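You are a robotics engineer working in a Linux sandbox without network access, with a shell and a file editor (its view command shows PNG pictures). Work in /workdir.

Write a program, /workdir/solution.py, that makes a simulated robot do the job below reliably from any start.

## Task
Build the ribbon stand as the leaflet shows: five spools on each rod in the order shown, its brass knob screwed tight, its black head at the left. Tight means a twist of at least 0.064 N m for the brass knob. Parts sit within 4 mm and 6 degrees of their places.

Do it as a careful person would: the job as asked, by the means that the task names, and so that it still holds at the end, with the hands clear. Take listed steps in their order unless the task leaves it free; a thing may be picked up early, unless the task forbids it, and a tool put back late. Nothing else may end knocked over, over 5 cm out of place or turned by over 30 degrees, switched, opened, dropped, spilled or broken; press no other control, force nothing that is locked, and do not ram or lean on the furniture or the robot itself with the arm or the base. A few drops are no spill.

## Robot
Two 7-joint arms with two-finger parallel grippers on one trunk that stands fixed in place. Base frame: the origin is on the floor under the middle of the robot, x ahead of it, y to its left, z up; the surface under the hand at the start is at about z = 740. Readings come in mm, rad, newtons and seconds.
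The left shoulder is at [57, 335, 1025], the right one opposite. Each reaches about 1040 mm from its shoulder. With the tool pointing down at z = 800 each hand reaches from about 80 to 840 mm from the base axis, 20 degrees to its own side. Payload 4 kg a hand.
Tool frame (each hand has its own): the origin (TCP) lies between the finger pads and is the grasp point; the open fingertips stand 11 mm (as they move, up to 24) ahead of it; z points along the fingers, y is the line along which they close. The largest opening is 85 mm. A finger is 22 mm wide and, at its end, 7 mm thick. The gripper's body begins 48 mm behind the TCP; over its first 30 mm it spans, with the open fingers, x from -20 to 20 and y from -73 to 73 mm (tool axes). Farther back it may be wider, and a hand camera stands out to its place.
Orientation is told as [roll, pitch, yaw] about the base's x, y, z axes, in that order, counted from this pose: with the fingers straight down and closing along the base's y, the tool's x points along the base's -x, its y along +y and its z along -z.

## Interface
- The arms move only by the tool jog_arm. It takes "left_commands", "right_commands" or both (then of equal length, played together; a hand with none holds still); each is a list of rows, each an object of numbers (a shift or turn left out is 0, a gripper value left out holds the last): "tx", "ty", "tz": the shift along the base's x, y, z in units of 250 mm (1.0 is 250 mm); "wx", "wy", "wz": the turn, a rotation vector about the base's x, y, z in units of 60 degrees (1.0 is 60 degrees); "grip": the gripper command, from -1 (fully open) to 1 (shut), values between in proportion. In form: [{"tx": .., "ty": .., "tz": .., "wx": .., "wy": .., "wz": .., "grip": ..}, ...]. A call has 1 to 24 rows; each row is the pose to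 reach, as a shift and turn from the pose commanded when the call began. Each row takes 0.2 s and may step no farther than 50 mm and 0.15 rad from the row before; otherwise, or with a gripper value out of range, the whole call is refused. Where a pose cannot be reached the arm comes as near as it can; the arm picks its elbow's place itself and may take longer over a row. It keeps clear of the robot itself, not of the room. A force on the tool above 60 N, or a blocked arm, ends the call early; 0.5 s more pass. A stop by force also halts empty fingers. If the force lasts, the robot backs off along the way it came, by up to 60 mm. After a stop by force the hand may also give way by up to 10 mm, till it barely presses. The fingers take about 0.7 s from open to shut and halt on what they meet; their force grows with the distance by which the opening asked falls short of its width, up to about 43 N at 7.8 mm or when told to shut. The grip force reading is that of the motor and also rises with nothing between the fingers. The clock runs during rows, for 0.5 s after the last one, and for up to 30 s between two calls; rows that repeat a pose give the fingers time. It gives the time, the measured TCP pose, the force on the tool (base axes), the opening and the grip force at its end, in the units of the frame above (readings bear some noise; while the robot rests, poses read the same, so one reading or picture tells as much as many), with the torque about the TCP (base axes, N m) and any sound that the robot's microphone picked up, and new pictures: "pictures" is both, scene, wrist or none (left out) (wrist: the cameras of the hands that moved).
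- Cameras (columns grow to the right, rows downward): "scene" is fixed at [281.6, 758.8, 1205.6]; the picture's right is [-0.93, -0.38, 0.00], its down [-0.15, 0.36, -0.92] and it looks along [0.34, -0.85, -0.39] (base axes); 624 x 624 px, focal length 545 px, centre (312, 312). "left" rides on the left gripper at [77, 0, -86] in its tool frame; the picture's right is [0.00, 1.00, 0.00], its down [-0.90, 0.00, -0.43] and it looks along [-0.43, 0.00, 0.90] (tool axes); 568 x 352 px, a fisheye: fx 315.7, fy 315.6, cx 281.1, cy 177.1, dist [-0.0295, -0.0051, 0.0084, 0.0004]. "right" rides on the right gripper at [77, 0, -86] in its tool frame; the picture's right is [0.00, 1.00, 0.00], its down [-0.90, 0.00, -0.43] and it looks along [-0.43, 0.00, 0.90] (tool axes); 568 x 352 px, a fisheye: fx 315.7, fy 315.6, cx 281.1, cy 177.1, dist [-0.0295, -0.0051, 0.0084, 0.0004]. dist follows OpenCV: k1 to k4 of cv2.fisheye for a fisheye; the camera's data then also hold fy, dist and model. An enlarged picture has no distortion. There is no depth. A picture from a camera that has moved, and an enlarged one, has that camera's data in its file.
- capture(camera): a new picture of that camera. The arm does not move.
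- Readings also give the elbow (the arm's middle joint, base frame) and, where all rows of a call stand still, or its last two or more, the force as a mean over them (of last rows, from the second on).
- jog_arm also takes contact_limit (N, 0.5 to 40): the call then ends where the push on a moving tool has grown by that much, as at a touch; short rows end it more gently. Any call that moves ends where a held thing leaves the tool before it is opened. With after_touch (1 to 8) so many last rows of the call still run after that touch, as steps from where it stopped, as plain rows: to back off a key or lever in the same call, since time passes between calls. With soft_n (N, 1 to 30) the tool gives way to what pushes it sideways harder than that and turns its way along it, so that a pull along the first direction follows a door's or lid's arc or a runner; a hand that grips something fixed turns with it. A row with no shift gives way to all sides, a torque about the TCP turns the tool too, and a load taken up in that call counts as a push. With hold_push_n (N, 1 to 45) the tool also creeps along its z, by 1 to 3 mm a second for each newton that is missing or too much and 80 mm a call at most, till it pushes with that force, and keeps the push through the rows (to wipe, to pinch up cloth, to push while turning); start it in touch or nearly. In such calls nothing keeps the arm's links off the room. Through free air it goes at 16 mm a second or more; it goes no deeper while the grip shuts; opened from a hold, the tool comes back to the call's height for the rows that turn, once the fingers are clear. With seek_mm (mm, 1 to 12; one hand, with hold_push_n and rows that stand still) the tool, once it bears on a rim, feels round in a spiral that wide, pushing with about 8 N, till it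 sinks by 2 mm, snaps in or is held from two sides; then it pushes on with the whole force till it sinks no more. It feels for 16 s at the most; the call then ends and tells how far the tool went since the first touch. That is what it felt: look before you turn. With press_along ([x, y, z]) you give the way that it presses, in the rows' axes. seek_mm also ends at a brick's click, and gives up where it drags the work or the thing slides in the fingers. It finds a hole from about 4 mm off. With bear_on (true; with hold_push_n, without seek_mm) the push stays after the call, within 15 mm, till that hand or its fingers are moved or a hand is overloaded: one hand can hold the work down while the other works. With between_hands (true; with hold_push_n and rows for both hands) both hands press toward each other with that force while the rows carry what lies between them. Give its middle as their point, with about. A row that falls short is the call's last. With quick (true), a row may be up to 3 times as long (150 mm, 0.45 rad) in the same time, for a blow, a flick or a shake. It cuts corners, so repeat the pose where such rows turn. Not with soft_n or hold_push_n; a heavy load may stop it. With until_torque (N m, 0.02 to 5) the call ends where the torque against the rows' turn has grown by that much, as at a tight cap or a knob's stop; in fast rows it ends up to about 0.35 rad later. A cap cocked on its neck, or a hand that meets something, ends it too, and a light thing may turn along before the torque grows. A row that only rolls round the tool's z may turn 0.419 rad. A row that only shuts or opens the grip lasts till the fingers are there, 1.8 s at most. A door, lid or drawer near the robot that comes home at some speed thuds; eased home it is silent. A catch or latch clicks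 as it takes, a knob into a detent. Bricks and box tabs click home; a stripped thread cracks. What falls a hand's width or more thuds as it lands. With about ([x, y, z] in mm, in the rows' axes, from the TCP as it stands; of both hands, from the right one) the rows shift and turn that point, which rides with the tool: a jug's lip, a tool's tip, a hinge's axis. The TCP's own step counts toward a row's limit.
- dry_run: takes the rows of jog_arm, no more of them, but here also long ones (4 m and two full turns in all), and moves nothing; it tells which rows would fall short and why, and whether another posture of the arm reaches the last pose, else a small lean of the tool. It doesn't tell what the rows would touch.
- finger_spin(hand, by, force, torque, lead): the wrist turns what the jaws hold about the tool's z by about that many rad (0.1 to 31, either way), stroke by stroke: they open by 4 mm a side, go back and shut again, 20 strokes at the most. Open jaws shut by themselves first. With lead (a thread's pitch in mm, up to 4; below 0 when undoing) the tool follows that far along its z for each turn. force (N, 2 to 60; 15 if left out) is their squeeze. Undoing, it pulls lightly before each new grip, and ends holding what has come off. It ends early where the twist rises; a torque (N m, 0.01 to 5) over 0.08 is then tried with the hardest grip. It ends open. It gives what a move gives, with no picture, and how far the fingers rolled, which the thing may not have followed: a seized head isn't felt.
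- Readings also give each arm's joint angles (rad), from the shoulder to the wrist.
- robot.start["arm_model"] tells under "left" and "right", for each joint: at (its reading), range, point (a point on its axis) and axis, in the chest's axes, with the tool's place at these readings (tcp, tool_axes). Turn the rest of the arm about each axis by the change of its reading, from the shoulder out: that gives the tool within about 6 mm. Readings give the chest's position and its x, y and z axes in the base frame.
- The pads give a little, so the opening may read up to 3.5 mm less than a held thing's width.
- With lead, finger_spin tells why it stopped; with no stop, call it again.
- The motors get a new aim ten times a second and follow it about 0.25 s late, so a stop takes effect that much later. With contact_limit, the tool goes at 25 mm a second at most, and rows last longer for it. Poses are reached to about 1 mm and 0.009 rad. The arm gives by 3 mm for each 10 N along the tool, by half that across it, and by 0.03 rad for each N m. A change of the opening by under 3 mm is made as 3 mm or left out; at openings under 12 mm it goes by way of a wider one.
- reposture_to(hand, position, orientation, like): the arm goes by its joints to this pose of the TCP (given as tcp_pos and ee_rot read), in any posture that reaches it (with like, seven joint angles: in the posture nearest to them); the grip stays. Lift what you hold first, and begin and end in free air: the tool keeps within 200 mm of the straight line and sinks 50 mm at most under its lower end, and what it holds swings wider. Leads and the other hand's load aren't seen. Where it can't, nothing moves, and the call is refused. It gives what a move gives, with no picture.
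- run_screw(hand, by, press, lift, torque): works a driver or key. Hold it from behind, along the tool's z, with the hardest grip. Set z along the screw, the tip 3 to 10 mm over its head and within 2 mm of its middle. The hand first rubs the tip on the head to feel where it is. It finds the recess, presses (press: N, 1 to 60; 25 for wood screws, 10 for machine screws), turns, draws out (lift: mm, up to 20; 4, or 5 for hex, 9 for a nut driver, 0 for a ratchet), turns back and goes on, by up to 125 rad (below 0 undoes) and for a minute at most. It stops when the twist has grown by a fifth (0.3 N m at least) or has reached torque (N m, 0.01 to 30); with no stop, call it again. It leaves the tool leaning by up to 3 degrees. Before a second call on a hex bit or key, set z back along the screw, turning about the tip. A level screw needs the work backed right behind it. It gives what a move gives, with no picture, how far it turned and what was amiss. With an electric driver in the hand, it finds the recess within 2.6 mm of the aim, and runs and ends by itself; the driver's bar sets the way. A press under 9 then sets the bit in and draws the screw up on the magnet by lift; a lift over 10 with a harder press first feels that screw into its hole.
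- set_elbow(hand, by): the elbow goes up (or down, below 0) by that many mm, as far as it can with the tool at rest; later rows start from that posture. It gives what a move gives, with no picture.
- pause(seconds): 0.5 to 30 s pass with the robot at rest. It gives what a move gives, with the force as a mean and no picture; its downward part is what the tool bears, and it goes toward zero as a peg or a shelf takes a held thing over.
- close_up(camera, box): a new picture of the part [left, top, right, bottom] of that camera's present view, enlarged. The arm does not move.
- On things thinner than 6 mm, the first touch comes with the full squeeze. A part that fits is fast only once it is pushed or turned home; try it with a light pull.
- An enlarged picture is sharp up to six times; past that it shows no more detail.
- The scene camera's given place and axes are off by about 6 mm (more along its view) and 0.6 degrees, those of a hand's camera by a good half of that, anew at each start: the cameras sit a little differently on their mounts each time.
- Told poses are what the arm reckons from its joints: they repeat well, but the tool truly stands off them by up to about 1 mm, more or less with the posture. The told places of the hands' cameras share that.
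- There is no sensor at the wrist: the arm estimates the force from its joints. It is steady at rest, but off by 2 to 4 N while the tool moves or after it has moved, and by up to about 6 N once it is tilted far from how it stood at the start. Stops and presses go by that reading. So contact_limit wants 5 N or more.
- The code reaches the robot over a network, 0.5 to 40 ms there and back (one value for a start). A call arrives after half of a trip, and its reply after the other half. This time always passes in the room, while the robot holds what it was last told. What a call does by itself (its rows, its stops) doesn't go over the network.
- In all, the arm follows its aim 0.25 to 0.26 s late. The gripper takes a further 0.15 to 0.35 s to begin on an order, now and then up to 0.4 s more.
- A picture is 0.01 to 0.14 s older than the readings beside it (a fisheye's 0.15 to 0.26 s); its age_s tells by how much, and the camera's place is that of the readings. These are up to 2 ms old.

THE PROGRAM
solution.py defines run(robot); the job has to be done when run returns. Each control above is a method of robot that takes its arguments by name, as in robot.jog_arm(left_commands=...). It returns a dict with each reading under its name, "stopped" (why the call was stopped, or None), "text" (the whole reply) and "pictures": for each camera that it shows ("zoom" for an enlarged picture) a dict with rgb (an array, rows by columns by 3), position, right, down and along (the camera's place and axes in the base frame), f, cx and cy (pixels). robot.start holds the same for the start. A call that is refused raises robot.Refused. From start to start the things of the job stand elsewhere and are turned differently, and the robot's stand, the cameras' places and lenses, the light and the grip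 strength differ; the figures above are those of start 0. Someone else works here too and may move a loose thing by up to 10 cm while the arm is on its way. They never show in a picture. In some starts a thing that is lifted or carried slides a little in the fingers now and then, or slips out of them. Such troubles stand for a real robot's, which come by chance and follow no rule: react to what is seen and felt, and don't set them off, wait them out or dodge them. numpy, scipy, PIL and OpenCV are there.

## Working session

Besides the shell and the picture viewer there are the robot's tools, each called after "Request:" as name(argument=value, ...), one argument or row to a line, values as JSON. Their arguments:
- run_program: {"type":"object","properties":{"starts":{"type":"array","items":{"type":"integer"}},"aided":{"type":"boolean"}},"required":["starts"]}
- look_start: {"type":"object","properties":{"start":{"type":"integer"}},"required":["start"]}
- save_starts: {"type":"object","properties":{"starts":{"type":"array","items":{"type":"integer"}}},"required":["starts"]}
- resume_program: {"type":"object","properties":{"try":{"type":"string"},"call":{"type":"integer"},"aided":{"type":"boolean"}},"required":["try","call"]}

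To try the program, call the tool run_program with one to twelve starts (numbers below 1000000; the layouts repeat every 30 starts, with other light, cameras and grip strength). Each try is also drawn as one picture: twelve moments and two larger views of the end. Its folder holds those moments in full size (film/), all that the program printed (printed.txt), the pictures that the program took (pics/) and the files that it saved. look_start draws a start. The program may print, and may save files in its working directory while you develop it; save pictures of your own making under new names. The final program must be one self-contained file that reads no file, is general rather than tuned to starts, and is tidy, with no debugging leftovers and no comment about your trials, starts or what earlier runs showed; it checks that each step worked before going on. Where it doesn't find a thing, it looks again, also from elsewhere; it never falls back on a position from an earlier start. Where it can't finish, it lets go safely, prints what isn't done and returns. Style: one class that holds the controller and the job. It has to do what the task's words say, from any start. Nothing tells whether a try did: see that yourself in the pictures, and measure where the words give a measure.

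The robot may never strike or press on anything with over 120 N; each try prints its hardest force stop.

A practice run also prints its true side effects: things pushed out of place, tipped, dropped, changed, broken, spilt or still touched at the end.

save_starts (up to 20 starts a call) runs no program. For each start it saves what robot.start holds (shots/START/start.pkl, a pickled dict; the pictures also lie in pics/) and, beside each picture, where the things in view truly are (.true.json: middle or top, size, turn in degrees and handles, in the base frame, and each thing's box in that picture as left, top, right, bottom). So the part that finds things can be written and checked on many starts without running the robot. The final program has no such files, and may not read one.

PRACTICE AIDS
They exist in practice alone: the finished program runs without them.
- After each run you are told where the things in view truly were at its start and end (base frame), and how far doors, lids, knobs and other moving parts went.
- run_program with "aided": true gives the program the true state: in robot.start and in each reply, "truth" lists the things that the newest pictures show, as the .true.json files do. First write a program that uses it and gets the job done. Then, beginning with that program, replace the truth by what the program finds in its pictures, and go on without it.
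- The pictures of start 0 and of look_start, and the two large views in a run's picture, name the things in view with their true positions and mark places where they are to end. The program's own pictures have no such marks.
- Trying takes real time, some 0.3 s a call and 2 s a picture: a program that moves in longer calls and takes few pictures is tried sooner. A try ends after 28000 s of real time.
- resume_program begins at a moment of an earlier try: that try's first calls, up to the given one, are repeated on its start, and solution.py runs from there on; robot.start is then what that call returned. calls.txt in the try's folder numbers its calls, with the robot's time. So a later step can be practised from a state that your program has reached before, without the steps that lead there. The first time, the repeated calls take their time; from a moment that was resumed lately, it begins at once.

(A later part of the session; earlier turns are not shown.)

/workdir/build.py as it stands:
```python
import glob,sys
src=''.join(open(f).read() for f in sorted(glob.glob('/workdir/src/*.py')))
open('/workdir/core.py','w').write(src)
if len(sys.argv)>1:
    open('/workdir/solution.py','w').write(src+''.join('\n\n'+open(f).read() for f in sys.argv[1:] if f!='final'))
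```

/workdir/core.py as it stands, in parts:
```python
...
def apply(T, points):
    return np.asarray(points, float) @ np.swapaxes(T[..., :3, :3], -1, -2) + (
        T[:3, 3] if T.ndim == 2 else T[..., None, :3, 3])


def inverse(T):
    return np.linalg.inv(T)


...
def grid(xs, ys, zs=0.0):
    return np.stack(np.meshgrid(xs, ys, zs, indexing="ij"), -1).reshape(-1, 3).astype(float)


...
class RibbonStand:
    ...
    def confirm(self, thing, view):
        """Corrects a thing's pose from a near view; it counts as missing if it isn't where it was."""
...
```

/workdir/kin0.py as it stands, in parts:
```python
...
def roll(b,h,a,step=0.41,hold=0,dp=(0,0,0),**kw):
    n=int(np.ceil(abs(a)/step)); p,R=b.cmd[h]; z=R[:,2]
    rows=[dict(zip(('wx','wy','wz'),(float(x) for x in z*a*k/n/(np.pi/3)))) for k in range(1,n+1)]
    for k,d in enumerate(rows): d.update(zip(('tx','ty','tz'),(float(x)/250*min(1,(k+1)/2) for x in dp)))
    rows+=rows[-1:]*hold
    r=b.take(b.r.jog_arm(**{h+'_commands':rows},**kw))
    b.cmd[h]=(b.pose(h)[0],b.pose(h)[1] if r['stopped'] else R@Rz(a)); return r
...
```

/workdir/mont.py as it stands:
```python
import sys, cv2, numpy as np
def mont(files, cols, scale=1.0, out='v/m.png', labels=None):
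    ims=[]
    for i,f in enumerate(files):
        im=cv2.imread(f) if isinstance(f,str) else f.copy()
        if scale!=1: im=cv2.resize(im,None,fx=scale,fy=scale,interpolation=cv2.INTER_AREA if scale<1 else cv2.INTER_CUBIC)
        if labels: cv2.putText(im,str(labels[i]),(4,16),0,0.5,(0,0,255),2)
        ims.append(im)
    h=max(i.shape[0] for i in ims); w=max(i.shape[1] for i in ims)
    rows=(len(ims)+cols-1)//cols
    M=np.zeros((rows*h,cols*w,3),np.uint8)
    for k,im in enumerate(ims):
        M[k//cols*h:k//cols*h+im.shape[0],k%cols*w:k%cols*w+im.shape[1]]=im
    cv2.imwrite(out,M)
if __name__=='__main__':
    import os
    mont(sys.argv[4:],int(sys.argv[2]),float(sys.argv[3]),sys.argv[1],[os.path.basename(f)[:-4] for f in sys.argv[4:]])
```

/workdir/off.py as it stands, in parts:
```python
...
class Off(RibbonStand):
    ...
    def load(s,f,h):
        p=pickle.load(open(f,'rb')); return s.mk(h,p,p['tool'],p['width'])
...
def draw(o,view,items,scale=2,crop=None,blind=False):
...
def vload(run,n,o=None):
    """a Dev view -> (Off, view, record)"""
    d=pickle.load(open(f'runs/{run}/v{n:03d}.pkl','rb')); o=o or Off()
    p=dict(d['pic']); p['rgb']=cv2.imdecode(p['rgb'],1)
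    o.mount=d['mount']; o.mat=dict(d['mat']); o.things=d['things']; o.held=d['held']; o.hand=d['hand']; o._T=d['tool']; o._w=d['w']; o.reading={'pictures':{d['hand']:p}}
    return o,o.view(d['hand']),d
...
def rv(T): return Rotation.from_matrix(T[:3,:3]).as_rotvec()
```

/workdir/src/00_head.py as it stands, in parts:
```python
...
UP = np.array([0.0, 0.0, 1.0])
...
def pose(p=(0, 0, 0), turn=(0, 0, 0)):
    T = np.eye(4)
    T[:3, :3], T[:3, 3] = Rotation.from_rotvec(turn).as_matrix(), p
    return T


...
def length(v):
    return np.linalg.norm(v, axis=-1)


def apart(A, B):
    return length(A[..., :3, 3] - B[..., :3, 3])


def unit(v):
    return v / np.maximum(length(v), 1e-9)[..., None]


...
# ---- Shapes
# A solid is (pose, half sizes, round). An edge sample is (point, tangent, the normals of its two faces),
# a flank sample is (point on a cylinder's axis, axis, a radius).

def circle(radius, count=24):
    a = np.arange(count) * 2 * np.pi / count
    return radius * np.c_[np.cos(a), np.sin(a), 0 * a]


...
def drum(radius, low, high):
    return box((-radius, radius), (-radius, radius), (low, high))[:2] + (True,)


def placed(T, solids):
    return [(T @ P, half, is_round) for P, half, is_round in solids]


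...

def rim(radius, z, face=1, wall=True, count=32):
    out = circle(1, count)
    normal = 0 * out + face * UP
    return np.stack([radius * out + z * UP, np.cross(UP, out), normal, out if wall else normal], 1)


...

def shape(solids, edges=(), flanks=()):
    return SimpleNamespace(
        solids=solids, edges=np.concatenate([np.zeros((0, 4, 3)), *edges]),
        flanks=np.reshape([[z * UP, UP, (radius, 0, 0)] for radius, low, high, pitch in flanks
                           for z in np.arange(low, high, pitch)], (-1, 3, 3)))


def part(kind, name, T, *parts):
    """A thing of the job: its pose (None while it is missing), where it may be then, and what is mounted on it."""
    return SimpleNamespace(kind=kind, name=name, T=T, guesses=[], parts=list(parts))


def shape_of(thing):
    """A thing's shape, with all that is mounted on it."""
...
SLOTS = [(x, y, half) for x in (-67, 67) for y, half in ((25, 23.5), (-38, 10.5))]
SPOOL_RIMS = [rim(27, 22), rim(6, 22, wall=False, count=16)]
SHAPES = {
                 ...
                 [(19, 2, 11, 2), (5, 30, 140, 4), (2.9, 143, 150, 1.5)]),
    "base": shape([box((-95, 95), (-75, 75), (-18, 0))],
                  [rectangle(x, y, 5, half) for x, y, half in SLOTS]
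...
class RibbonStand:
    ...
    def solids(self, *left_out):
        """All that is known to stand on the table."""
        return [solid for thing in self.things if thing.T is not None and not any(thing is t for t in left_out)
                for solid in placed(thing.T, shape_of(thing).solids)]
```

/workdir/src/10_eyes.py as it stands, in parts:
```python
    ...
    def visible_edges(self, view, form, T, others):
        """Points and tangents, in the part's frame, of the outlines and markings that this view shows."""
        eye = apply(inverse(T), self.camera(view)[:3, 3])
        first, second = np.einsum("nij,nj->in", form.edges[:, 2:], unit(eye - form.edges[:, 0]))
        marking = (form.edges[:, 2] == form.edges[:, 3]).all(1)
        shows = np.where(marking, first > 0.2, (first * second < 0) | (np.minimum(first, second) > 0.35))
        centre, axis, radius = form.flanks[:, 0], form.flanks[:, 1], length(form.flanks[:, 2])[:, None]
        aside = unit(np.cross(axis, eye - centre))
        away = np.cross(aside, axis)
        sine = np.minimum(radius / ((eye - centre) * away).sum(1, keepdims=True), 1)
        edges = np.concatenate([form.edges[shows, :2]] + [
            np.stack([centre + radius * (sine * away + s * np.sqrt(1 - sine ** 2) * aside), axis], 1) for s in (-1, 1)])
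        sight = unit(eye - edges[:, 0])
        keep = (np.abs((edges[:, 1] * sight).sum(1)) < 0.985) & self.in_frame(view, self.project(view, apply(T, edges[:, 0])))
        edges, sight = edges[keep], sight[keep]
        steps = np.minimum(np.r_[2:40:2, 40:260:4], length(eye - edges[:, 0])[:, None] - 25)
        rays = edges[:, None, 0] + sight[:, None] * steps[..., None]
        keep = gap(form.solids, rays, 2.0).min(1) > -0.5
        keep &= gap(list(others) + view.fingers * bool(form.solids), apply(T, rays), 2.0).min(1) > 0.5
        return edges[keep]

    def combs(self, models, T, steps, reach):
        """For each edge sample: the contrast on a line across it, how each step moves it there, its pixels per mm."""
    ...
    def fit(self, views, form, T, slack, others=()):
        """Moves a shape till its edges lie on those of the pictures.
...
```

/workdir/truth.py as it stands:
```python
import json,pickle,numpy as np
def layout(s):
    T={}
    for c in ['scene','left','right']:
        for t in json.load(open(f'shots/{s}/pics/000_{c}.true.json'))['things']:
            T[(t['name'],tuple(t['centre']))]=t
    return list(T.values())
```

```bash
cd /workdir && cp -r src src_v2 && python3 - <<'EOF'
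s=open('src/00_head.py').read()
s=s.replace('''# A solid is (pose, half sizes, round). An edge sample is (point, tangent, the normals of its two faces),
# a flank sample is (point on a cylinder's axis, axis, a radius).''','''# A solid is (pose, half sizes, round). An edge sample is (point, tangent, two directions that have to face
# the camera for it to show, by how much); a flank sample is (point on a cylinder's axis, axis, a radius).''')
a=s.index('def rim('); b=s.index('def shape(')
s=s[:a]+'''def edge(points, tangents, first, second, margin=0.0):
    return np.stack(np.broadcast_arrays(points, tangents, first, second, margin * UP), 1)


def ring(radius, z, face, side=0, count=32):
    """A circle seen from above (face 1) or below (-1): its near side (1), its far side (-1) or all of it."""
    out = circle(1, count)
    return edge(radius * out + z * UP, np.cross(UP, out), face * UP, side * out if side else face * UP, 0.2 * (not side))


def rim(radius, z, face, count=32):
    """The end of a cylinder, where it forms the outline."""
    return np.concatenate([ring(radius, z, face, -1, count), ring(radius, z, -face, 1, count)])


def line(a, b, first, second=None, pitch=4.0, inset=1.5):
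    """A straight marking on a face, or the corner between two faces, given by their normals."""
    a, b = np.array(a, float), np.array(b, float)
    along = np.linspace(inset, length(b - a) - inset, max(2, int(length(b - a) / pitch)))
    looks = [(first, first, 0.2)] if second is None else [(first, -second), (-first, second), (first, second, 0.35)]
    return np.concatenate([edge(a + along[:, None] * unit(b - a), unit(b - a), *look) for look in looks])


def rectangle(x, y, half_x, half_y, z=0.0, face=1, wall=False, inset=1.5):
    corners = np.array([(1, -1, 0), (1, 1, 0), (-1, 1, 0), (-1, -1, 0)]) * (half_x, half_y, 0) + (x, y, z)
    return np.concatenate([line(a, b, face * UP, np.cross(unit(b - a), UP) if wall else None, inset=inset)
                           for a, b in zip(corners, np.roll(corners, -1, 0))])


'''+s[b:]
s=s.replace("np.zeros((0, 4, 3))","np.zeros((0, 5, 3))")
a=s.index('SPOOL_RIMS ='); b=s.index('    "base": shape(')
s=s[:a]+'''SPOOL_ENDS = [ring(r, 11 + 11 * f, f, side, count) for f in (1, -1) for r, side, count in ((27, -1, 32), (6, 0, 16))]
SHAPES = {
    "spool": shape([drum(26, 0, 22)], SPOOL_ENDS + [
        ring(r, 11 + z * f, f, side, count) for f in (1, -1)
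        for r, z, side, count in ((21.5, 11, 0, 32), (10.7, 11, 0, 20), (27, 9.7, 1, 32), (25.7, -9.7, 1, 32))],
        [(25.7, 5, 19, 4)]),
    "white spool": shape([drum(26, 0, 22)], SPOOL_ENDS + [ring(27, 11 - 11 * f, f, 1) for f in (1, -1)]),
    "knob": shape([drum(12, 0, 3), drum(7, 3, 16), drum(13.8, 16, 27), drum(12.5, 27, 28)],
                  [rim(13.2, 27.7, 1), rim(13.8, 16, -1), rim(12, 3, 1), rim(12, 0, -1)], [(7, 5, 15, 3), (13.9, 17, 27, 2)]),
    "rod": shape([drum(19, 0, 12), drum(7, 12, 25), drum(12, 25, 28), drum(5, 28, 142), drum(3, 142, 152)],
                 [rim(18.6, 11.7, 1), rim(18.8, 0.2, -1), rim(12, 28, 1), rim(2.1, 152, 1, 12)],
                 [(19, 2, 11, 2), (5, 30, 140, 4), (2.9, 143, 150, 1.5)]),
'''+s[b:]
open('src/00_head.py','w').write(s)
s=open('src/10_eyes.py').read()
a=s.index('        first, second = np.einsum'); b=s.index('        centre, axis, radius')
s=s[:a]+'''        facing = np.einsum("nij,nj->in", form.edges[:, 2:4], unit(eye - form.edges[:, 0]))
        shows = facing.min(0) > length(form.edges[:, 4])
'''+s[b:]
open('src/10_eyes.py','w').write(s)
EOF
cat > shp.py <<'EOF'
# shape tuning: per-group found rate and (dr,dz) by joint least squares
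from off import *
import glob,os,sys,core
def cases(kind):
    out=[]
    for run in sorted(glob.glob('runs/02[0-9]_*')):
        for f in sorted(glob.glob(run+'/v*.pkl')):
            n=int(f[-7:-4]); 
            if n<8: continue
            d=pickle.load(open(f,'rb'))
            eye=d['pic']['position']
            L=[]
            for t in d['things']:
                if t.T is None: continue
                items=[(t,t.T,t)]+[(p,t.T@p.T,t) for p in t.parts]
                for p,T,w in items:
                    if p.kind==kind and p.name!='white' and length(T[:3,3]+10*UP-eye)<(330 if kind=='rod' else 215) and not p.parts and not (p is not w and kind=='spool' and p is not w.parts[-1]): L.append((T,w,p))
            if L: out.append((run[5:],n,L))
    return out
def tune(kind,groups,flanks,N=70):
    rows=[]; C=cases(kind); rng=np.random.default_rng(0); rng.shuffle(C); print(len(C),'views')
    G=len(groups)+len(flanks); A=np.zeros((2*G,2*G)); b=np.zeros(2*G); cnt=np.zeros((G,3)); shares=[]
    for run,n,L in C[:N]:
        o,v,d=vload(run,n)
        for T,w,p in L[:2]:
            w=[t for t in o.things if t.T is not None and np.allclose(t.T,w.T)][0]
            rest=part(w.kind,w.name,w.T,*[q for q in w.parts if not np.allclose(w.T@q.T,T)])
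            others=o.solids(w)+(placed(w.T,shape_of(rest).solids) if w.kind!=kind else [])
            mk=lambda gs,fs: shape(SHAPES[kind].solids,[f(r,z) for f,r,z in gs],fs)
            T,sh=o.fit([v],mk(groups,flanks),T,(5,5,3,0,0,0),others)
            if not sh or sh<.45: continue
            shares.append(sh); J=[];m=[];W=[]
            for k in range(G):
                form=mk([groups[k]],[]) if k<len(groups) else mk([],[flanks[k-len(groups)]])
                M=o.visible_edges(v,form,T,others)
                if len(M)<2: continue
                c,sl,sc=o.combs([(v,M)],T,np.eye(6)[:3],3)
                pk=c[:,1:-1].argmax(1)+1; i=np.arange(len(pk)); be,to,af=c[i,pk-1],c[i,pk],c[i,pk+1]
                found=(to>=be)&(to>=af)&(to>.07); miss=pk/2-3+.25*(be-af)/np.minimum(be-2*to+af,-1e-6)*found
                out=unit(M[:,0]*(1,1,0)); j=np.zeros((len(M),3+2*G)); j[:,:3]=sl; j[:,3+2*k]=(sl*out).sum(1); j[:,4+2*k]=sl[:,2]*(k<len(groups))
                J.append(j); m.append(miss); W.append(found*np.minimum(to/.2,1)/(1+(miss/1.5)**2)); cnt[k]+=(len(M),(found&(abs(miss)<np.maximum(1,.5*sc))).sum(),np.minimum(to,1).sum())
            J,m,W=map(np.concatenate,(J,m,W)); H=J.T*W@J; g=J.T*W@m; H[:3,:3]+=np.diag([.05,.05,1])
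            K=np.linalg.solve(H[:3,:3],H[:3,3:]); A+=H[3:,3:]-H[3:,:3]@K; b+=g[3:]-K.T@g[:3]
    x=np.linalg.solve(A+np.eye(2*G)*20,b)
    print('share',np.percentile(shares,[5,25,50,75]),len(shares))
    for k in range(G):
        r,z=(groups[k][1:] if k<len(groups) else flanks[k-len(groups)][:2])
        print(k,'r %.1f%+.2f z %.1f%+.2f'%(r,x[2*k],z,x[2*k+1]),'n %d found %.2f contrast %.2f'%(cnt[k,0],cnt[k,1]/max(cnt[k,0],1),cnt[k,2]/max(cnt[k,0],1)))
if __name__=='__main__':
    R=lambda f,s,c=32:(lambda r,z:ring(r,z,f,s,c))
    k=sys.argv[1]
    if k=='spool': tune('spool',[(R(1,-1),27,22),(R(1,0,16),6,22),(R(1,0),21.5,22),(R(1,0,20),10.7,22),(R(1,1),27,20.7),(R(1,1),25.7,1.3)],[(25.7,5,19,4)])
    if k=='knob': tune('knob',[(R(1,-1),13.2,27.7),(R(1,1),13.8,16),(R(1,-1),12,3),(R(1,1),12,0),(R(1,1),12,3),(R(1,1),13.2,27.7)],[(7,5,15,3),(13.9,17,27,2)],120)
    if k=='rod': tune('rod',[(R(1,-1),18.6,11.7),(R(1,1),18.8,.2),(R(1,-1),12,28),(R(1,1),12,25),(R(1,-1,12),2.1,152),(R(1,1),18.6,11.7)],[(19,2,11,2),(5,30,140,4),(2.9,143,150,1.5)],120)
EOF
for k in spool knob rod; do python3 shp.py $k; done
```

```text
86 views
share [0.8  0.89 0.95 0.97] 65
0 r 27.0-0.22 z 22.0-0.03 n 1365 found 0.93 contrast 0.49
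1 r 6.0+0.01 z 22.0-0.23 n 714 found 0.99 contrast 0.84
2 r 21.5+0.17 z 22.0-0.18 n 1737 found 1.00 contrast 0.68
3 r 10.7+0.25 z 22.0-0.13 n 1022 found 0.99 contrast 0.66
4 r 27.0-0.14 z 20.7+0.09 n 402 found 0.96 contrast 0.71
5 r 25.7+0.06 z 1.3+0.45 n 412 found 0.65 contrast 0.63
6 r 25.7+0.77 z 5.0+0.00 n 209 found 0.13 contrast 0.58
47 views
share [0.67 0.74 0.77 0.81] 50
0 r 13.2+0.11 z 27.7+0.02 n 858 found 0.90 contrast 0.47
1 r 13.8-0.15 z 16.0-0.02 n 688 found 0.73 contrast 0.32
2 r 12.0+0.17 z 3.0-0.04 n 56 found 0.75 contrast 0.44
3 r 12.0-0.29 z 0.0-0.15 n 715 found 0.81 contrast 0.45
4 r 12.0+0.13 z 3.0-0.18 n 710 found 0.53 contrast 0.43
5 r 13.2-0.04 z 27.7+0.34 n 701 found 0.58 contrast 0.34
6 r 7.0-0.15 z 5.0+0.00 n 21 found 0.57 contrast 0.20
7 r 13.9-0.05 z 17.0+0.00 n 367 found 0.76 contrast 0.42
70 views
share [0.66 0.75 0.82 0.86] 77
0 r 18.6+0.10 z 11.7-0.34 n 909 found 0.98 contrast 0.63
1 r 18.8+0.00 z 0.2-0.22 n 685 found 0.99 contrast 0.68
2 r 12.0+0.40 z 28.0-0.35 n 864 found 0.47 contrast 0.45
3 r 12.0-0.39 z 25.0+0.20 n 800 found 0.34 contrast 0.17
4 r 2.1-0.01 z 152.0-0.02 n 302 found 0.81 contrast 0.42
5 r 18.6+0.52 z 11.7+0.74 n 700 found 0.59 contrast 0.49
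6 r 19.0-0.08 z 2.0+0.00 n 490 found 0.96 contrast 0.67
7 r 5.0-0.08 z 30.0+0.00 n 3023 found 0.87 contrast 0.41
8 r 2.9-0.02 z 143.0+0.00 n 435 found 0.53 contrast 0.61
```

```bash
cd /workdir && python3 - <<'EOF'
s=open('src/00_head.py').read()
a=s.index('SPOOL_ENDS ='); b=s.index('    "base": shape(')
s=s[:a]+'''SPOOL_ENDS = [ring(r, 11 + 11 * f, f, side, count) for f in (1, -1) for r, side, count in ((26.8, -1, 32), (6, 0, 16))]
SHAPES = {
    "spool": shape([drum(26, 0, 22)], SPOOL_ENDS + [
        ring(r, 11 + z * f, f, side, count) for f in (1, -1)
        for r, z, side, count in ((21.6, 11, 0, 32), (10.9, 11, 0, 20), (26.9, 9.7, 1, 32), (25.8, -9.4, 1, 32))],
        [(26, 5, 19, 6)]),
    "white spool": shape([drum(26, 0, 22)], SPOOL_ENDS + [ring(26.8, 11 - 11 * f, f, 1) for f in (1, -1)]),
    "knob": shape([drum(12, 0, 3), drum(7, 3, 16), drum(13.8, 16, 27), drum(12.5, 27, 28)],
                  [rim(13.3, 27.7, 1), rim(13.7, 16, -1), rim(12, 3, 1), rim(11.8, 0, -1)], [(7, 5, 15, 3), (13.9, 17, 27, 2)]),
    "rod": shape([drum(19, 0, 12), drum(7, 12, 25), drum(12, 25, 28), drum(5, 28, 142), drum(3, 142, 152)],
                 [rim(18.7, 11.5, 1), rim(18.8, 0, -1), rim(2.1, 152, 1, 12)],
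                 [(19, 2, 11, 2), (5, 30, 140, 4), (2.9, 143, 150, 1.5)]),
'''+s[b:]
open('src/00_head.py','w').write(s)
EOF
cat > t11.py <<'EOF'
# confirm(): shares for right and wrong starts
from off import *
import glob,re,collections
rng=np.random.default_rng(1); S=collections.defaultdict(list)
fs=[f for f in sorted(glob.glob('runs/02[0-2]_*/f*.pkl'))]; rng.shuffle(fs); seen=collections.Counter()
for f in fs:
    run=f.split('/')[1]; F=pickle.load(open(f,'rb'))
    if F['slack'][0]!=7: continue
    o,v,d=vload(run,F['views'][0])
    c=[t for t in o.things if t.T is not None and apart(t.T,F['T0'])<.01 and t.kind!='groove']
    if not c or not F['share'] or F['share']<.5: continue
    t=c[0]; key=(t.kind if t.name!='white' else 'white')+('+' if t.parts else '')+('k' if any(p.kind=='knob' for p in t.parts) else '')
    seen[key]+=1
    if seen[key]>14: continue
    T0=F['T'].copy(); T0[2,3]=dict(base=758,panel=762).get(t.kind,740); sl=(7,7,1,0,0,.05*(t.kind in('base','panel')))
    oth=o.solids(t); form=shape_of(t)
    T,sh=o.fit([v],form,T0,sl,oth); S[key,0].append(sh or 0)
    for dist in (5,12,20,40,80):
        a=rng.uniform(0,6.3); R,sh=o.fit([v],form,pose((dist*np.cos(a),dist*np.sin(a),0))@T,sl,oth)
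        S[key,'ok' if apart(R,T)<1.5 else 'wrong'].append(sh or 0)
        if dist==5 and apart(R,T)>1.5: print('miss5',key,f,round(apart(R,T),1),sh)
for k in sorted(S,key=str): print(k,len(S[k]),np.percentile(S[k],[0,10,50,90,100]))
EOF
python3 t11.py
```

```text
miss5 rod+ runs/020_start10/f052_408.pkl 4.6 0.6176470588235294
('base', 'ok') 16 [0.91 0.95 0.99 1.   1.  ]
('base', 'wrong') 54 [0.   0.06 0.15 0.5  0.62]
('base', 0) 14 [0.9  0.95 1.   1.   1.  ]
('base+', 'ok') 20 [0.72 0.75 0.86 0.92 0.94]
('base+', 'wrong') 40 [0.05 0.06 0.18 0.45 0.5 ]
('base+', 0) 12 [0.75 0.76 0.86 0.92 0.93]
('knob', 'ok') 15 [0.42 0.71 0.89 0.93 0.93]
('knob', 'wrong') 35 [0.   0.   0.07 0.15 0.4 ]
('knob', 0) 10 [0.82 0.84 0.89 0.93 0.95]
('panel', 'ok') 6 [0.89 0.89 0.95 0.98 0.99]
('panel', 'wrong') 24 [0.03 0.1  0.22 0.5  0.58]
('panel', 0) 6 [0.89 0.9  0.95 0.99 0.99]
('rod', 'ok') 18 [0.81 0.83 0.88 1.   1.  ]
('rod', 'wrong') 52 [0.   0.05 0.18 0.41 0.74]
('rod', 0) 14 [0.79 0.83 0.9  0.99 1.  ]
('rod+', 'ok') 14 [0.49 0.64 0.79 0.88 0.94]
('rod+', 'wrong') 56 [0.   0.03 0.17 0.37 0.62]
('rod+', 0) 14 [0.49 0.65 0.8  0.87 0.9 ]
('rod+k', 'ok') 13 [0.54 0.55 0.59 0.86 0.91]
('rod+k', 'wrong') 47 [0.   0.04 0.19 0.3  0.5 ]
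('rod+k', 0) 12 [0.53 0.53 0.59 0.88 0.91]
('spool', 'ok') 14 [0.88 0.9  0.95 0.98 0.98]
('spool', 'wrong') 56 [0.   0.04 0.13 0.25 0.28]
('spool', 0) 14 [0.88 0.91 0.95 0.98 0.98]
('white', 'ok') 2 [0.9 0.9 0.9 0.9 0.9]
('white', 'wrong') 3 [0.04 0.05 0.09 0.11 0.11]
('white', 0) 1 [0.9 0.9 0.9 0.9 0.9]
```

```bash
cd /workdir && cat > t12.py <<'EOF'
# held panel refit against truth
from off import *
import glob,sys
ims=[]
for run in sorted(glob.glob('runs/020_*')):
  for f in sorted(glob.glob(run+'/v*.pkl')):
    n=int(f[-7:-4]); d=pickle.load(open(f,'rb'))
    if not d['held'] or d['held'].thing.kind!='panel': continue
    o,v,d=vload(run[5:],n); th=o.held.thing
    t=min([t for t in d['truth'] if 'panel' in t['name']],key=lambda t:length(apply(th.T,(0,0,53.5))-t['centre']))
    e0=apply(inverse(th.T),t['centre'])-(0,0,53.5)
    res=[]
    for y,z in product((0,-6,6),(0,-6,-12,-18,-24,6)):
        T,sh=o.fit([v],SHAPES['panel'],th.T@pose((0,y,z)),(.5,4,4,.01,0,0))
        res.append((sh or 0,T))
    res.sort(key=lambda r:-r[0])
    print(run[5:],n,'true',e0,t.get('tilt'),'|',*['%.2f %s'%(sh,np.round((inverse(th.T)@T)[1:3,3],1)) for sh,T in res[:4]])
    if 'start12' in run and len(ims)<6: ims.append(draw(o,v,[('panel',res[0][1])],scale=2)[:,368:768])
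mont(ims,3,out='v/a.png')
EOF
python3 t12.py
```

```text
020_start10 9 true [-0.1  -0.37 -0.13] 0 | 0.97 [-0.4  0.3] 0.97 [-0.9  0.4] 0.97 [-0.2 -0.2] 0.95 [-0.8  0.1]
020_start10 12 true [-0.14  0.22  0.08] 0 | 1.00 [-0.2 -0.2] 0.99 [-0.4  0.1] 0.99 [-0.8  0.3] 0.99 [-0.  -0.4]
020_start12 9 true [0.1  0.96 0.19] 0 | 0.83 [-0.3 -1.9] 0.81 [-0.1 -1.4] 0.68 [-1.5 -3.3] 0.65 [2.8 2.8]
020_start12 12 true [ 0.13  1.14 -5.02] 2 | 0.83 [-3.8 -4.5] 0.82 [-3.2 -4. ] 0.82 [-3.3 -3.9] 0.70 [-1.6 -9.8]
020_start12 13 true [-0.4  -0.09 -4.45] 0 | 0.94 [-0.7 -4.4] 0.94 [-1.  -4.7] 0.94 [-1.3 -4.9] 0.94 [-0.7 -4.4]
020_start12 14 true [ -0.09  -2.54 -17.53] 0 | 0.89 [ -2.8 -16.4] 0.89 [ -4.1 -17.7] 0.88 [ -3.2 -16.8] 0.88 [ -3.6 -17.2]
020_start12 15 true [ -0.99   6.45 -15.49] 1 | 0.97 [  5.9 -15.2] 0.97 [  6.1 -14.9] 0.85 [  4.9 -16.2] 0.79 [  4.3 -16.8]
020_start12 16 true [-1.38  6.39  2.35] 0 | 0.90 [5.9 2.3] 0.90 [6.1 2.6] 0.89 [5.6 2. ] 0.78 [3.9 0.2]
020_start7 9 true [0.46 0.58 0.26] 0 | 0.95 [-0.4 -0.8] 0.95 [-0.4 -0.8] 0.93 [-0.3 -0.6] 0.93 [-0.2 -0.5]
020_start7 12 true [0.06 0.11 0.37] 0 | 0.95 [-0.3 -1. ] 0.95 [-0.4 -0.7] 0.94 [-0.9 -0.6] 0.89 [-0.1 -1.1]
```

View /workdir/v/a.png

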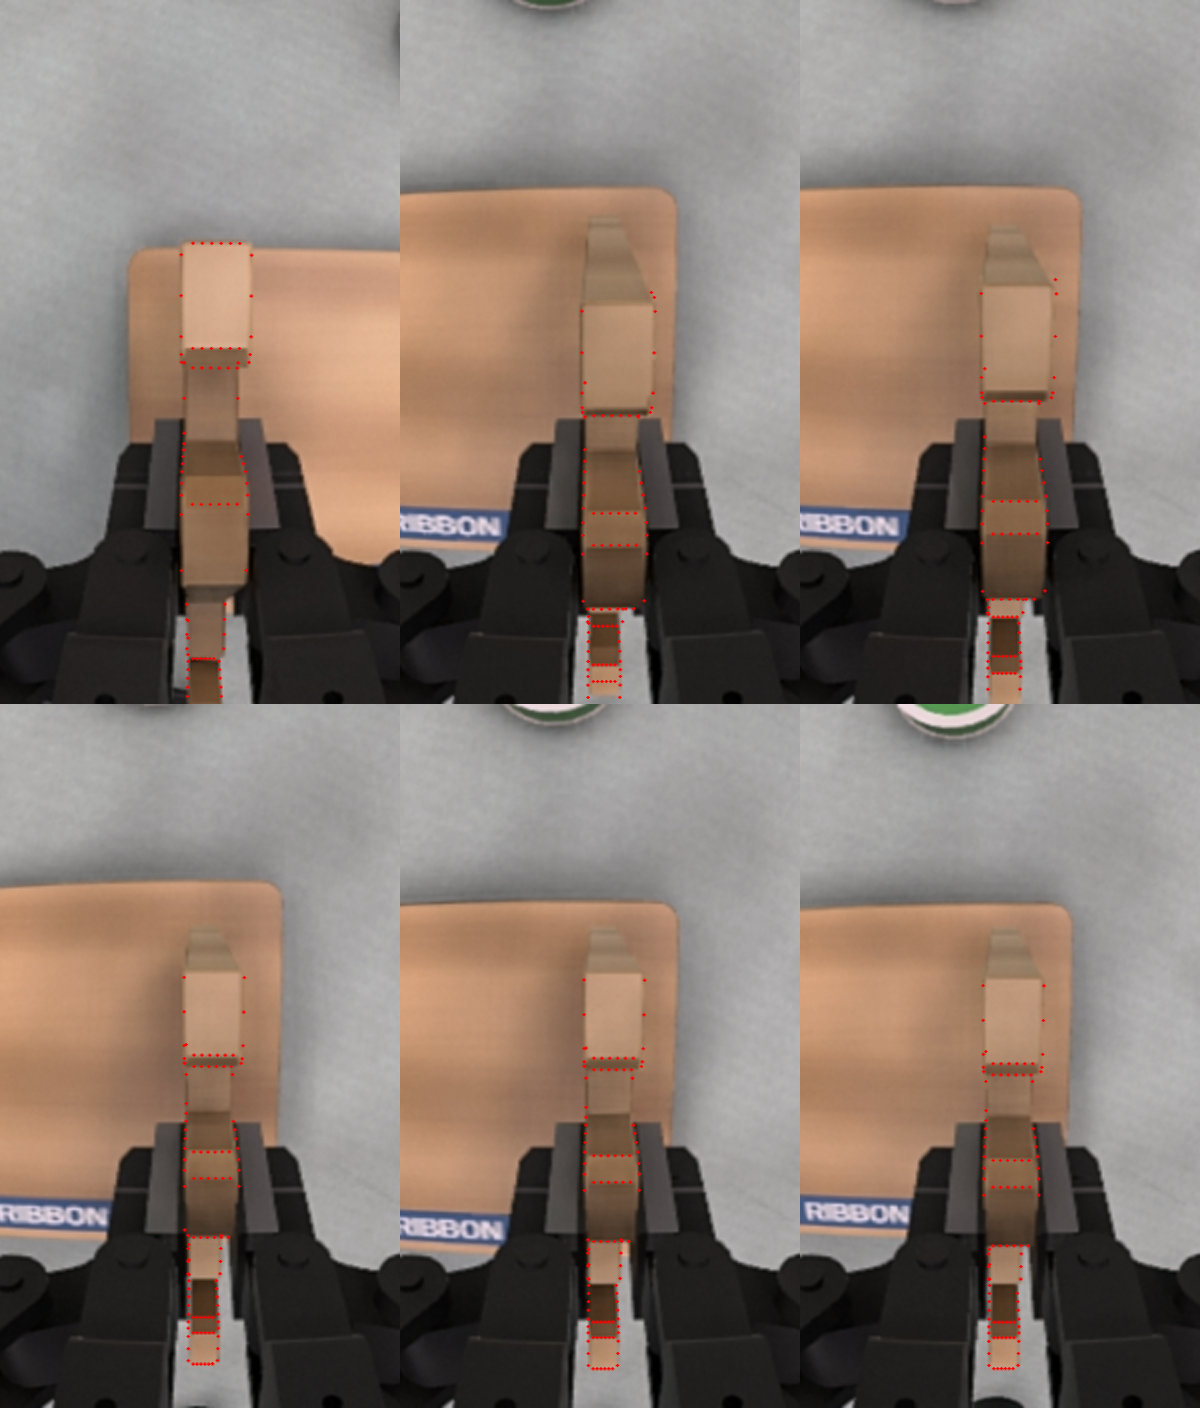

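```bash
cd /workdir && cat > t13.py <<'EOF'
# held refit against truth
from off import *
import glob,sys
for run in sorted(glob.glob('runs/02[01]_*')):
  k=0
  for f in sorted(glob.glob(run+'/v*.pkl')):
    n=int(f[-7:-4]); d=pickle.load(open(f,'rb'))
    if not d['held'] or d['held'].thing.kind not in sys.argv[1:]: continue
    o,v,d=vload(run[5:],n); th=o.held.thing
    c=dict(panel=(0,0,53.5),rod=(0,0,76),spool=(0,0,11),knob=(0,0,14))[th.kind]
    key=dict(panel='panel',rod='rod',knob='knob').get(th.kind,th.name+' ribbon')
    ts=[t for t in d['truth'] if key in t['name']]
    if not ts: continue
    t=min(ts,key=lambda t:length(apply(th.T,c)-t['centre']))
    if length(apply(th.T,c)-t['centre'])>30: continue
    frame=v.tool; inner=inverse(frame)@th.T
    form=shape_of(part('hand','hand',None,part(th.kind,th.name,inner,*th.parts)))
    def rep(T,sh):
        P=T@inner; return '%.2f %s %3d'%(sh or 0,np.round((apply(P,c)-t['centre'])@frame[:3,:3],1),1e3*rv(inverse(frame)@T)[1])
    t0=time.time()
    a=o.fit([v],form,frame,(1,.5,1,0,.008,0))
    res=[o.fit([v],form,frame@pose((x,0,z),(0,r,0)),(4,.5,4,0,.05,0)) for x,z,r in grid([0,-7,7],[0,-7,7,14,21],[0])]
    b=max(res,key=lambda r:r[1] or 0)
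    print(run[9:],n,th.name,'tilt',t.get('tilt'),'prior',rep(frame,0),'| tight',rep(*a),'| free',rep(*res[0]),'| best',rep(*b),'%.1fs'%(time.time()-t0))
EOF
python3 t13.py panel knob rod; python3 t13.py spool
```

```text
start10 9 panel tilt 0 prior 0.00 [0.4 0.1 0.1]   0 | tight 0.95 [ 0.   0.1 -0.1]   1 | free 0.95 [0.3 0.  0.2]   8 | best 0.95 [0.3 0.  0.2]   8 0.2s
start10 12 panel tilt 0 prior 0.00 [-0.2  0.1 -0.1]   0 | tight 1.00 [-0.5 -0.1 -0.2]   0 | free 1.00 [-0.5 -0.1 -0. ]   0 | best 1.00 [-0.5 -0.1 -0. ]   0 0.2s
start10 42 rod tilt 89 prior 0.00 [ 4.1 -0.4 -1.7]   0 | tight 0.48 [ 5.5 -0.5 -1.6]  -4 | free 0.45 [ 5.8 -0.5 -2.9] -14 | best 0.48 [ 1.6 -0.5  0.7] -19 0.9s
start10 60 knob tilt 0 prior 0.00 [-0.4 -0.4 -0.6]   0 | tight 0.78 [ 0.2 -0.4 -0.9]   2 | free 0.81 [-1.7 -0.2  0.7] -68 | best 0.81 [-1.7 -0.2  0.7] -68 0.1s
start10 61 knob tilt 0 prior 0.00 [ 1.5  0.6 -2.1]   0 | tight 0.92 [ 1.1  0.4 -0.8]  -1 | free 0.92 [0.3 0.3 0.4]   2 | best 0.92 [0.3 0.3 0.4]   2 0.1s
start12 9 panel tilt 0 prior 0.00 [-1.  -0.1 -0.2]   0 | tight 0.84 [-0.9  0.5  0.5]   0 | free 0.81 [-1.6  0.5  1.3]  -4 | best 0.81 [-1.6  0.5  1.3]  -4 0.2s
start12 12 panel tilt 2 prior 0.00 [-0.2 -0.1 -5.1]   0 | tight 0.67 [ 0.4  0.3 -4.7]  -7 | free 0.81 [ 0.7  0.2 -0.1]  36 | best 0.84 [-4.3  0.2 -1. ] -22 0.2s
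start12 13 panel tilt 0 prior 0.00 [ 0.9  0.4 -4.4]   0 | tight 0.78 [ 2.3  0.4 -2.4]   3 | free 0.94 [-0.5  0.3 -0. ]  -4 | best 0.94 [-0.5  0.3 -0. ]  -4 0.2s
start12 14 panel tilt 0 prior 0.00 [  5.6   0.1 -16.8]   0 | tight 0.42 [  5.5   0.1 -17. ]  -4 | free 0.83 [ 6.7  0.1 -7.6]  23 | best 0.89 [-0.2  0.  -1. ]  -1 0.2s
start12 15 panel tilt 1 prior 0.00 [ -3.6   1.  -16.4]   0 | tight 0.51 [ -4.3   0.7 -17.6]   0 | free 0.53 [ -0.4   0.8 -20.8]   0 | best 0.97 [-0.   0.5 -0.5]  -6 0.2s
start12 16 panel tilt 0 prior 0.00 [-6.7  1.4  1.2]   0 | tight 0.49 [-7.6  0.8 -0.1] -10 | free 0.78 [-2.6  0.7  2. ] -11 | best 0.90 [-0.5  0.6 -0.1]   1 0.2s
start7 9 panel tilt 0 prior 0.00 [-0.6 -0.5  0. ]   0 | tight 0.93 [-0.9 -0.6  0.4]  -1 | free 0.93 [-1.1 -0.6  0.6]  -2 | best 0.93 [-1.1 -0.6  0.6]  -2 0.2s
start7 12 panel tilt 0 prior 0.00 [-0.3 -0.1  0.3]   0 | tight 0.95 [-0.8 -0.2  0.7]  -2 | free 0.88 [-1.4 -0.2 -0.3] -18 | best 0.96 [-0.8 -0.2  1.3]   1 0.2s
start17 9 rod tilt 1 prior 0.00 [-1.4  0.5 -0.7]   0 | tight 0.78 [0.5 0.5 0.3]  11 | free 0.95 [-0.1  0.6 -1.4]  31 | best 0.95 [-0.1  0.6 -1.4]  31 0.1s
start17 12 knob tilt 0 prior 0.00 [-0.2 -0.4  0.6]   0 | tight 0.92 [-0.3 -0.2  0.3]   0 | free 0.92 [-0.3 -0.2  0.3]   9 | best 0.96 [-0.2 -0.2  0.1]   7 0.1s
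start18 9 rod tilt 0 prior 0.00 [-0.3 -0.9 -0.6]   0 | tight 0.91 [-0.5 -1.1  0. ]  -4 | free 0.91 [-0.7 -1.1  0.6]  -4 | best 0.94 [-2.2 -1.   3.6]   5 0.2s
start18 12 knob tilt 1 prior 0.00 [-1.  -0.7 -0.4]   0 | tight 0.94 [-0.5 -0.6 -0.3]   1 | free 0.92 [-0.4 -0.6 -0.4]   4 | best 0.94 [-0.8 -0.6  0.3]  10 0.1s
start18 13 knob tilt 1 prior 0.00 [ 1.  -0.9 -1.5]   0 | tight 0.84 [ 0.6 -0.8 -0.9]   0 | free 0.88 [-0.1 -0.8  0.1]  20 | best 0.89 [ 0.1 -0.8 -0.1]  16 0.1s
start18 14 knob tilt 9 prior 0.00 [ 1.7 -0.5 -2.7]   0 | tight 0.88 [ 1.3 -0.4 -2.2]   0 | free 0.92 [ 0.5 -0.4 -1. ]  24 | best 0.92 [ 0.5 -0.4 -1. ]  24 0.1s
start18 15 knob tilt 39 prior 0.00 [ 0.1 -0.2 -2.4]   0 | tight 0.82 [ 0.1 -0.  -1.6]   0 | free 0.92 [-0.9  0.  -0.3]  26 | best 0.92 [-0.9  0.  -0.3]  26 0.1s
start18 16 knob tilt 39 prior 0.00 [ 1.9 -0.5 -2.5]   0 | tight 0.88 [ 1.1 -0.8 -2.2]  -1 | free 0.94 [ 0.2 -0.8 -1.1]  19 | best 0.94 [ 0.2 -0.8 -1.1]  19 0.1s
start18 17 knob tilt 9 prior 0.00 [ 1.7 -0.6 -2.6]   0 | tight 0.78 [ 1.  -0.5 -2.2]   0 | free 0.90 [-1.2 -0.4  0.2] -28 | best 0.94 [-1.6 -0.4  0.7] -29 0.1s
start18 18 knob tilt 9 prior 0.00 [ 1.9 -0.  -2.6]   0 | tight 0.00 [ 1.9 -0.  -2.6]   0 | free 0.00 [ 1.9 -0.  -2.6]   0 | best 0.00 [ 1.9 -0.  -2.6]   0 0.0s
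start18 19 knob tilt 24 prior 0.00 [ 1.3 -1.3 -2.4]   0 | tight 0.80 [ 0.5 -1.2 -2.3]   0 | free 0.83 [-1.4 -1.3 -0.4] -38 | best 0.90 [-0.8 -1.3 -0.6]  26 0.1s
start18 20 knob tilt 24 prior 0.00 [ 1.3 -1.3 -2.4]   0 | tight 0.00 [ 1.3 -1.3 -2.4]   0 | free 0.00 [ 1.3 -1.3 -2.4]   0 | best 0.00 [ 1.3 -1.3 -2.4]   0 0.0s
start18 21 knob tilt 9 prior 0.00 [ 1.5 -0.2 -2.8]   0 | tight 0.82 [ 0.6 -0.3 -2.3]  -1 | free 0.89 [-0.5 -0.2 -0.9]  21 | best 0.89 [-0.5 -0.2 -0.9]  21 0.1s
start18 22 knob tilt 9 prior 0.00 [ 1.5 -0.2 -2.8]   0 | tight 0.00 [ 1.5 -0.2 -2.8]   0 | free 0.00 [ 1.5 -0.2 -2.8]   0 | best 0.00 [ 1.5 -0.2 -2.8]   0 0.0s
start10 15 red tilt 0 prior 0.00 [-0.7 -0.2 -1.7]   0 | tight 0.94 [ 0.2  0.1 -1.9]   0 | free 0.94 [ 0.3  0.1 -2. ]  -2 | best 0.97 [ 0.3  0.1 -2. ]  -2 0.2s
start10 18 orange tilt 0 prior 0.00 [ 0.4 -0.2 -1.3]   0 | tight 0.97 [ 0.9  0.2 -1.5]   0 | free 0.97 [ 1.   0.2 -1.5]   9 | best 0.99 [ 1.   0.2 -1.5]   8 0.1s
start10 24 yellow tilt 0 prior 0.00 [-0.2 -0.2 -0.5]   0 | tight 0.96 [-0.2 -0.3 -1. ]   0 | free 0.96 [-0.2 -0.3 -1. ]   7 | best 0.96 [-0.2 -0.3 -1. ]   7 0.1s
start10 27 green tilt 0 prior 0.00 [ 0.4 -0.4 -1.3]   0 | tight 0.99 [ 0.8 -0.4 -1.7]   0 | free 0.99 [ 0.9 -0.4 -1.7]   5 | best 0.99 [ 0.9 -0.4 -1.7]   5 0.2s
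start10 30 teal tilt 0 prior 0.00 [-0.1 -0.2 -1.1]   0 | tight 0.99 [ 0.5 -0.1 -1.2]   0 | free 0.99 [ 0.5 -0.1 -1.3]   4 | best 1.00 [ 0.5 -0.1 -1.2]   7 0.2s
start10 45 black tilt 1 prior 0.00 [ 0.5 -0.5 -0.1]   0 | tight 0.98 [ 0.3 -0.3 -1.6]   0 | free 0.98 [ 0.5 -0.3 -1.7]   2 | best 0.98 [ 0.5 -0.3 -1.7]   2 0.1s
start10 48 blue tilt 1 prior 0.00 [-0.5  0.  -1.2]   0 | tight 0.99 [-0.2  0.  -1.6]   0 | free 0.99 [-0.1  0.  -1.7]  -1 | best 0.99 [-0.1  0.  -1.7]  -1 0.2s
start10 51 purple tilt 0 prior 0.00 [ 0.6 -0.6 -0.8]   0 | tight 0.94 [ 0.7 -0.5 -1.7]   0 | free 0.94 [ 0.8 -0.5 -1.8]   7 | best 0.96 [ 0.7 -0.5 -1.7]   7 0.1s
start10 54 pink tilt 1 prior 0.00 [-0.2  0.1 -0.7]   0 | tight 0.97 [ 0.4  0.2 -1.4]   0 | free 0.97 [ 0.5  0.2 -1.5]   5 | best 0.98 [ 0.4  0.2 -1.4]   9 0.2s
start10 57 white tilt 0 prior 0.00 [-0.3 -0.4  0. ]   0 | tight 0.98 [ 0.7 -0.3 -1.1]   0 | free 0.96 [ 0.9 -0.3 -1.4]   0 | best 0.98 [ 1.  -0.3 -1.5]   0 0.1s
start12 19 red tilt 0 prior 0.00 [-0.3  0.7 -1.5]   0 | tight 0.98 [ 0.8  0.3 -1.9]   0 | free 0.97 [ 0.9  0.3 -2. ]   2 | best 0.98 [ 0.9  0.3 -1.9]   2 0.1s
start12 22 orange tilt 0 prior 0.00 [-0.2  0.7 -1.4]   0 | tight 0.99 [ 0.4  0.3 -2.1]   0 | free 0.99 [ 0.5  0.3 -2.2]   1 | best 0.99 [ 0.5  0.3 -2.2]   1 0.2s
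start12 25 yellow tilt 0 prior 0.00 [-0.2  0.4 -2. ]   0 | tight 0.96 [ 1.  -0.1 -1.7]   0 | free 0.96 [ 1.1 -0.1 -1.8]   1 | best 0.98 [ 1.  -0.1 -1.7]   5 0.1s
start12 28 green tilt 0 prior 0.00 [-0.3 -0.3 -0.9]   0 | tight 0.95 [ 1.  -0.2 -1.4]   0 | free 0.95 [ 1.1 -0.2 -1.6]   2 | best 0.95 [ 1.1 -0.2 -1.6]   2 0.1s
start12 31 teal tilt 0 prior 0.00 [ 0.2  0.2 -1.2]   0 | tight 0.99 [ 0.6 -0.1 -1.6]   0 | free 0.99 [ 0.7 -0.1 -1.6]   5 | best 0.99 [ 0.7 -0.1 -1.6]   5 0.2s
start7 15 red tilt 0 prior 0.00 [-0.6  0.9 -0.8]   0 | tight 0.99 [ 0.   1.  -1.4]   0 | free 0.99 [ 0.1  1.  -1.5]   1 | best 1.00 [ 0.2  1.  -1.6]  -3 0.2s
start7 22 orange tilt 0 prior 0.00 [-0.3  0.3 -1.8]   0 | tight 0.99 [ 0.3  0.4 -1.5]   0 | free 0.99 [ 0.3  0.4 -1.5]   6 | best 0.99 [ 0.3  0.4 -1.5]   6 0.1s
start7 25 yellow tilt 0 prior 0.00 [ 0.2  0.5 -0.1]   0 | tight 0.98 [ 0.5  0.6 -0.8]   0 | free 0.98 [ 0.5  0.6 -0.9]  -3 | best 0.99 [ 0.5  0.6 -0.8]   1 0.2s
start7 28 green tilt 0 prior 0.00 [-0.7 -0.4 -0.7]   0 | tight 0.96 [ 0.1 -0.8 -0.8]   0 | free 0.96 [ 0.2 -0.8 -0.8]   4 | best 0.98 [ 0.1 -0.8 -0.8]   7 0.1s
start7 31 teal tilt 1 prior 0.00 [ 0.8 -0.4 -0.3]   0 | tight 0.97 [ 0.8 -1.1 -0.9]   0 | free 0.97 [ 0.9 -1.1 -0.9]   1 | best 0.99 [ 0.8 -1.1 -0.8]   4 0.1s
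```

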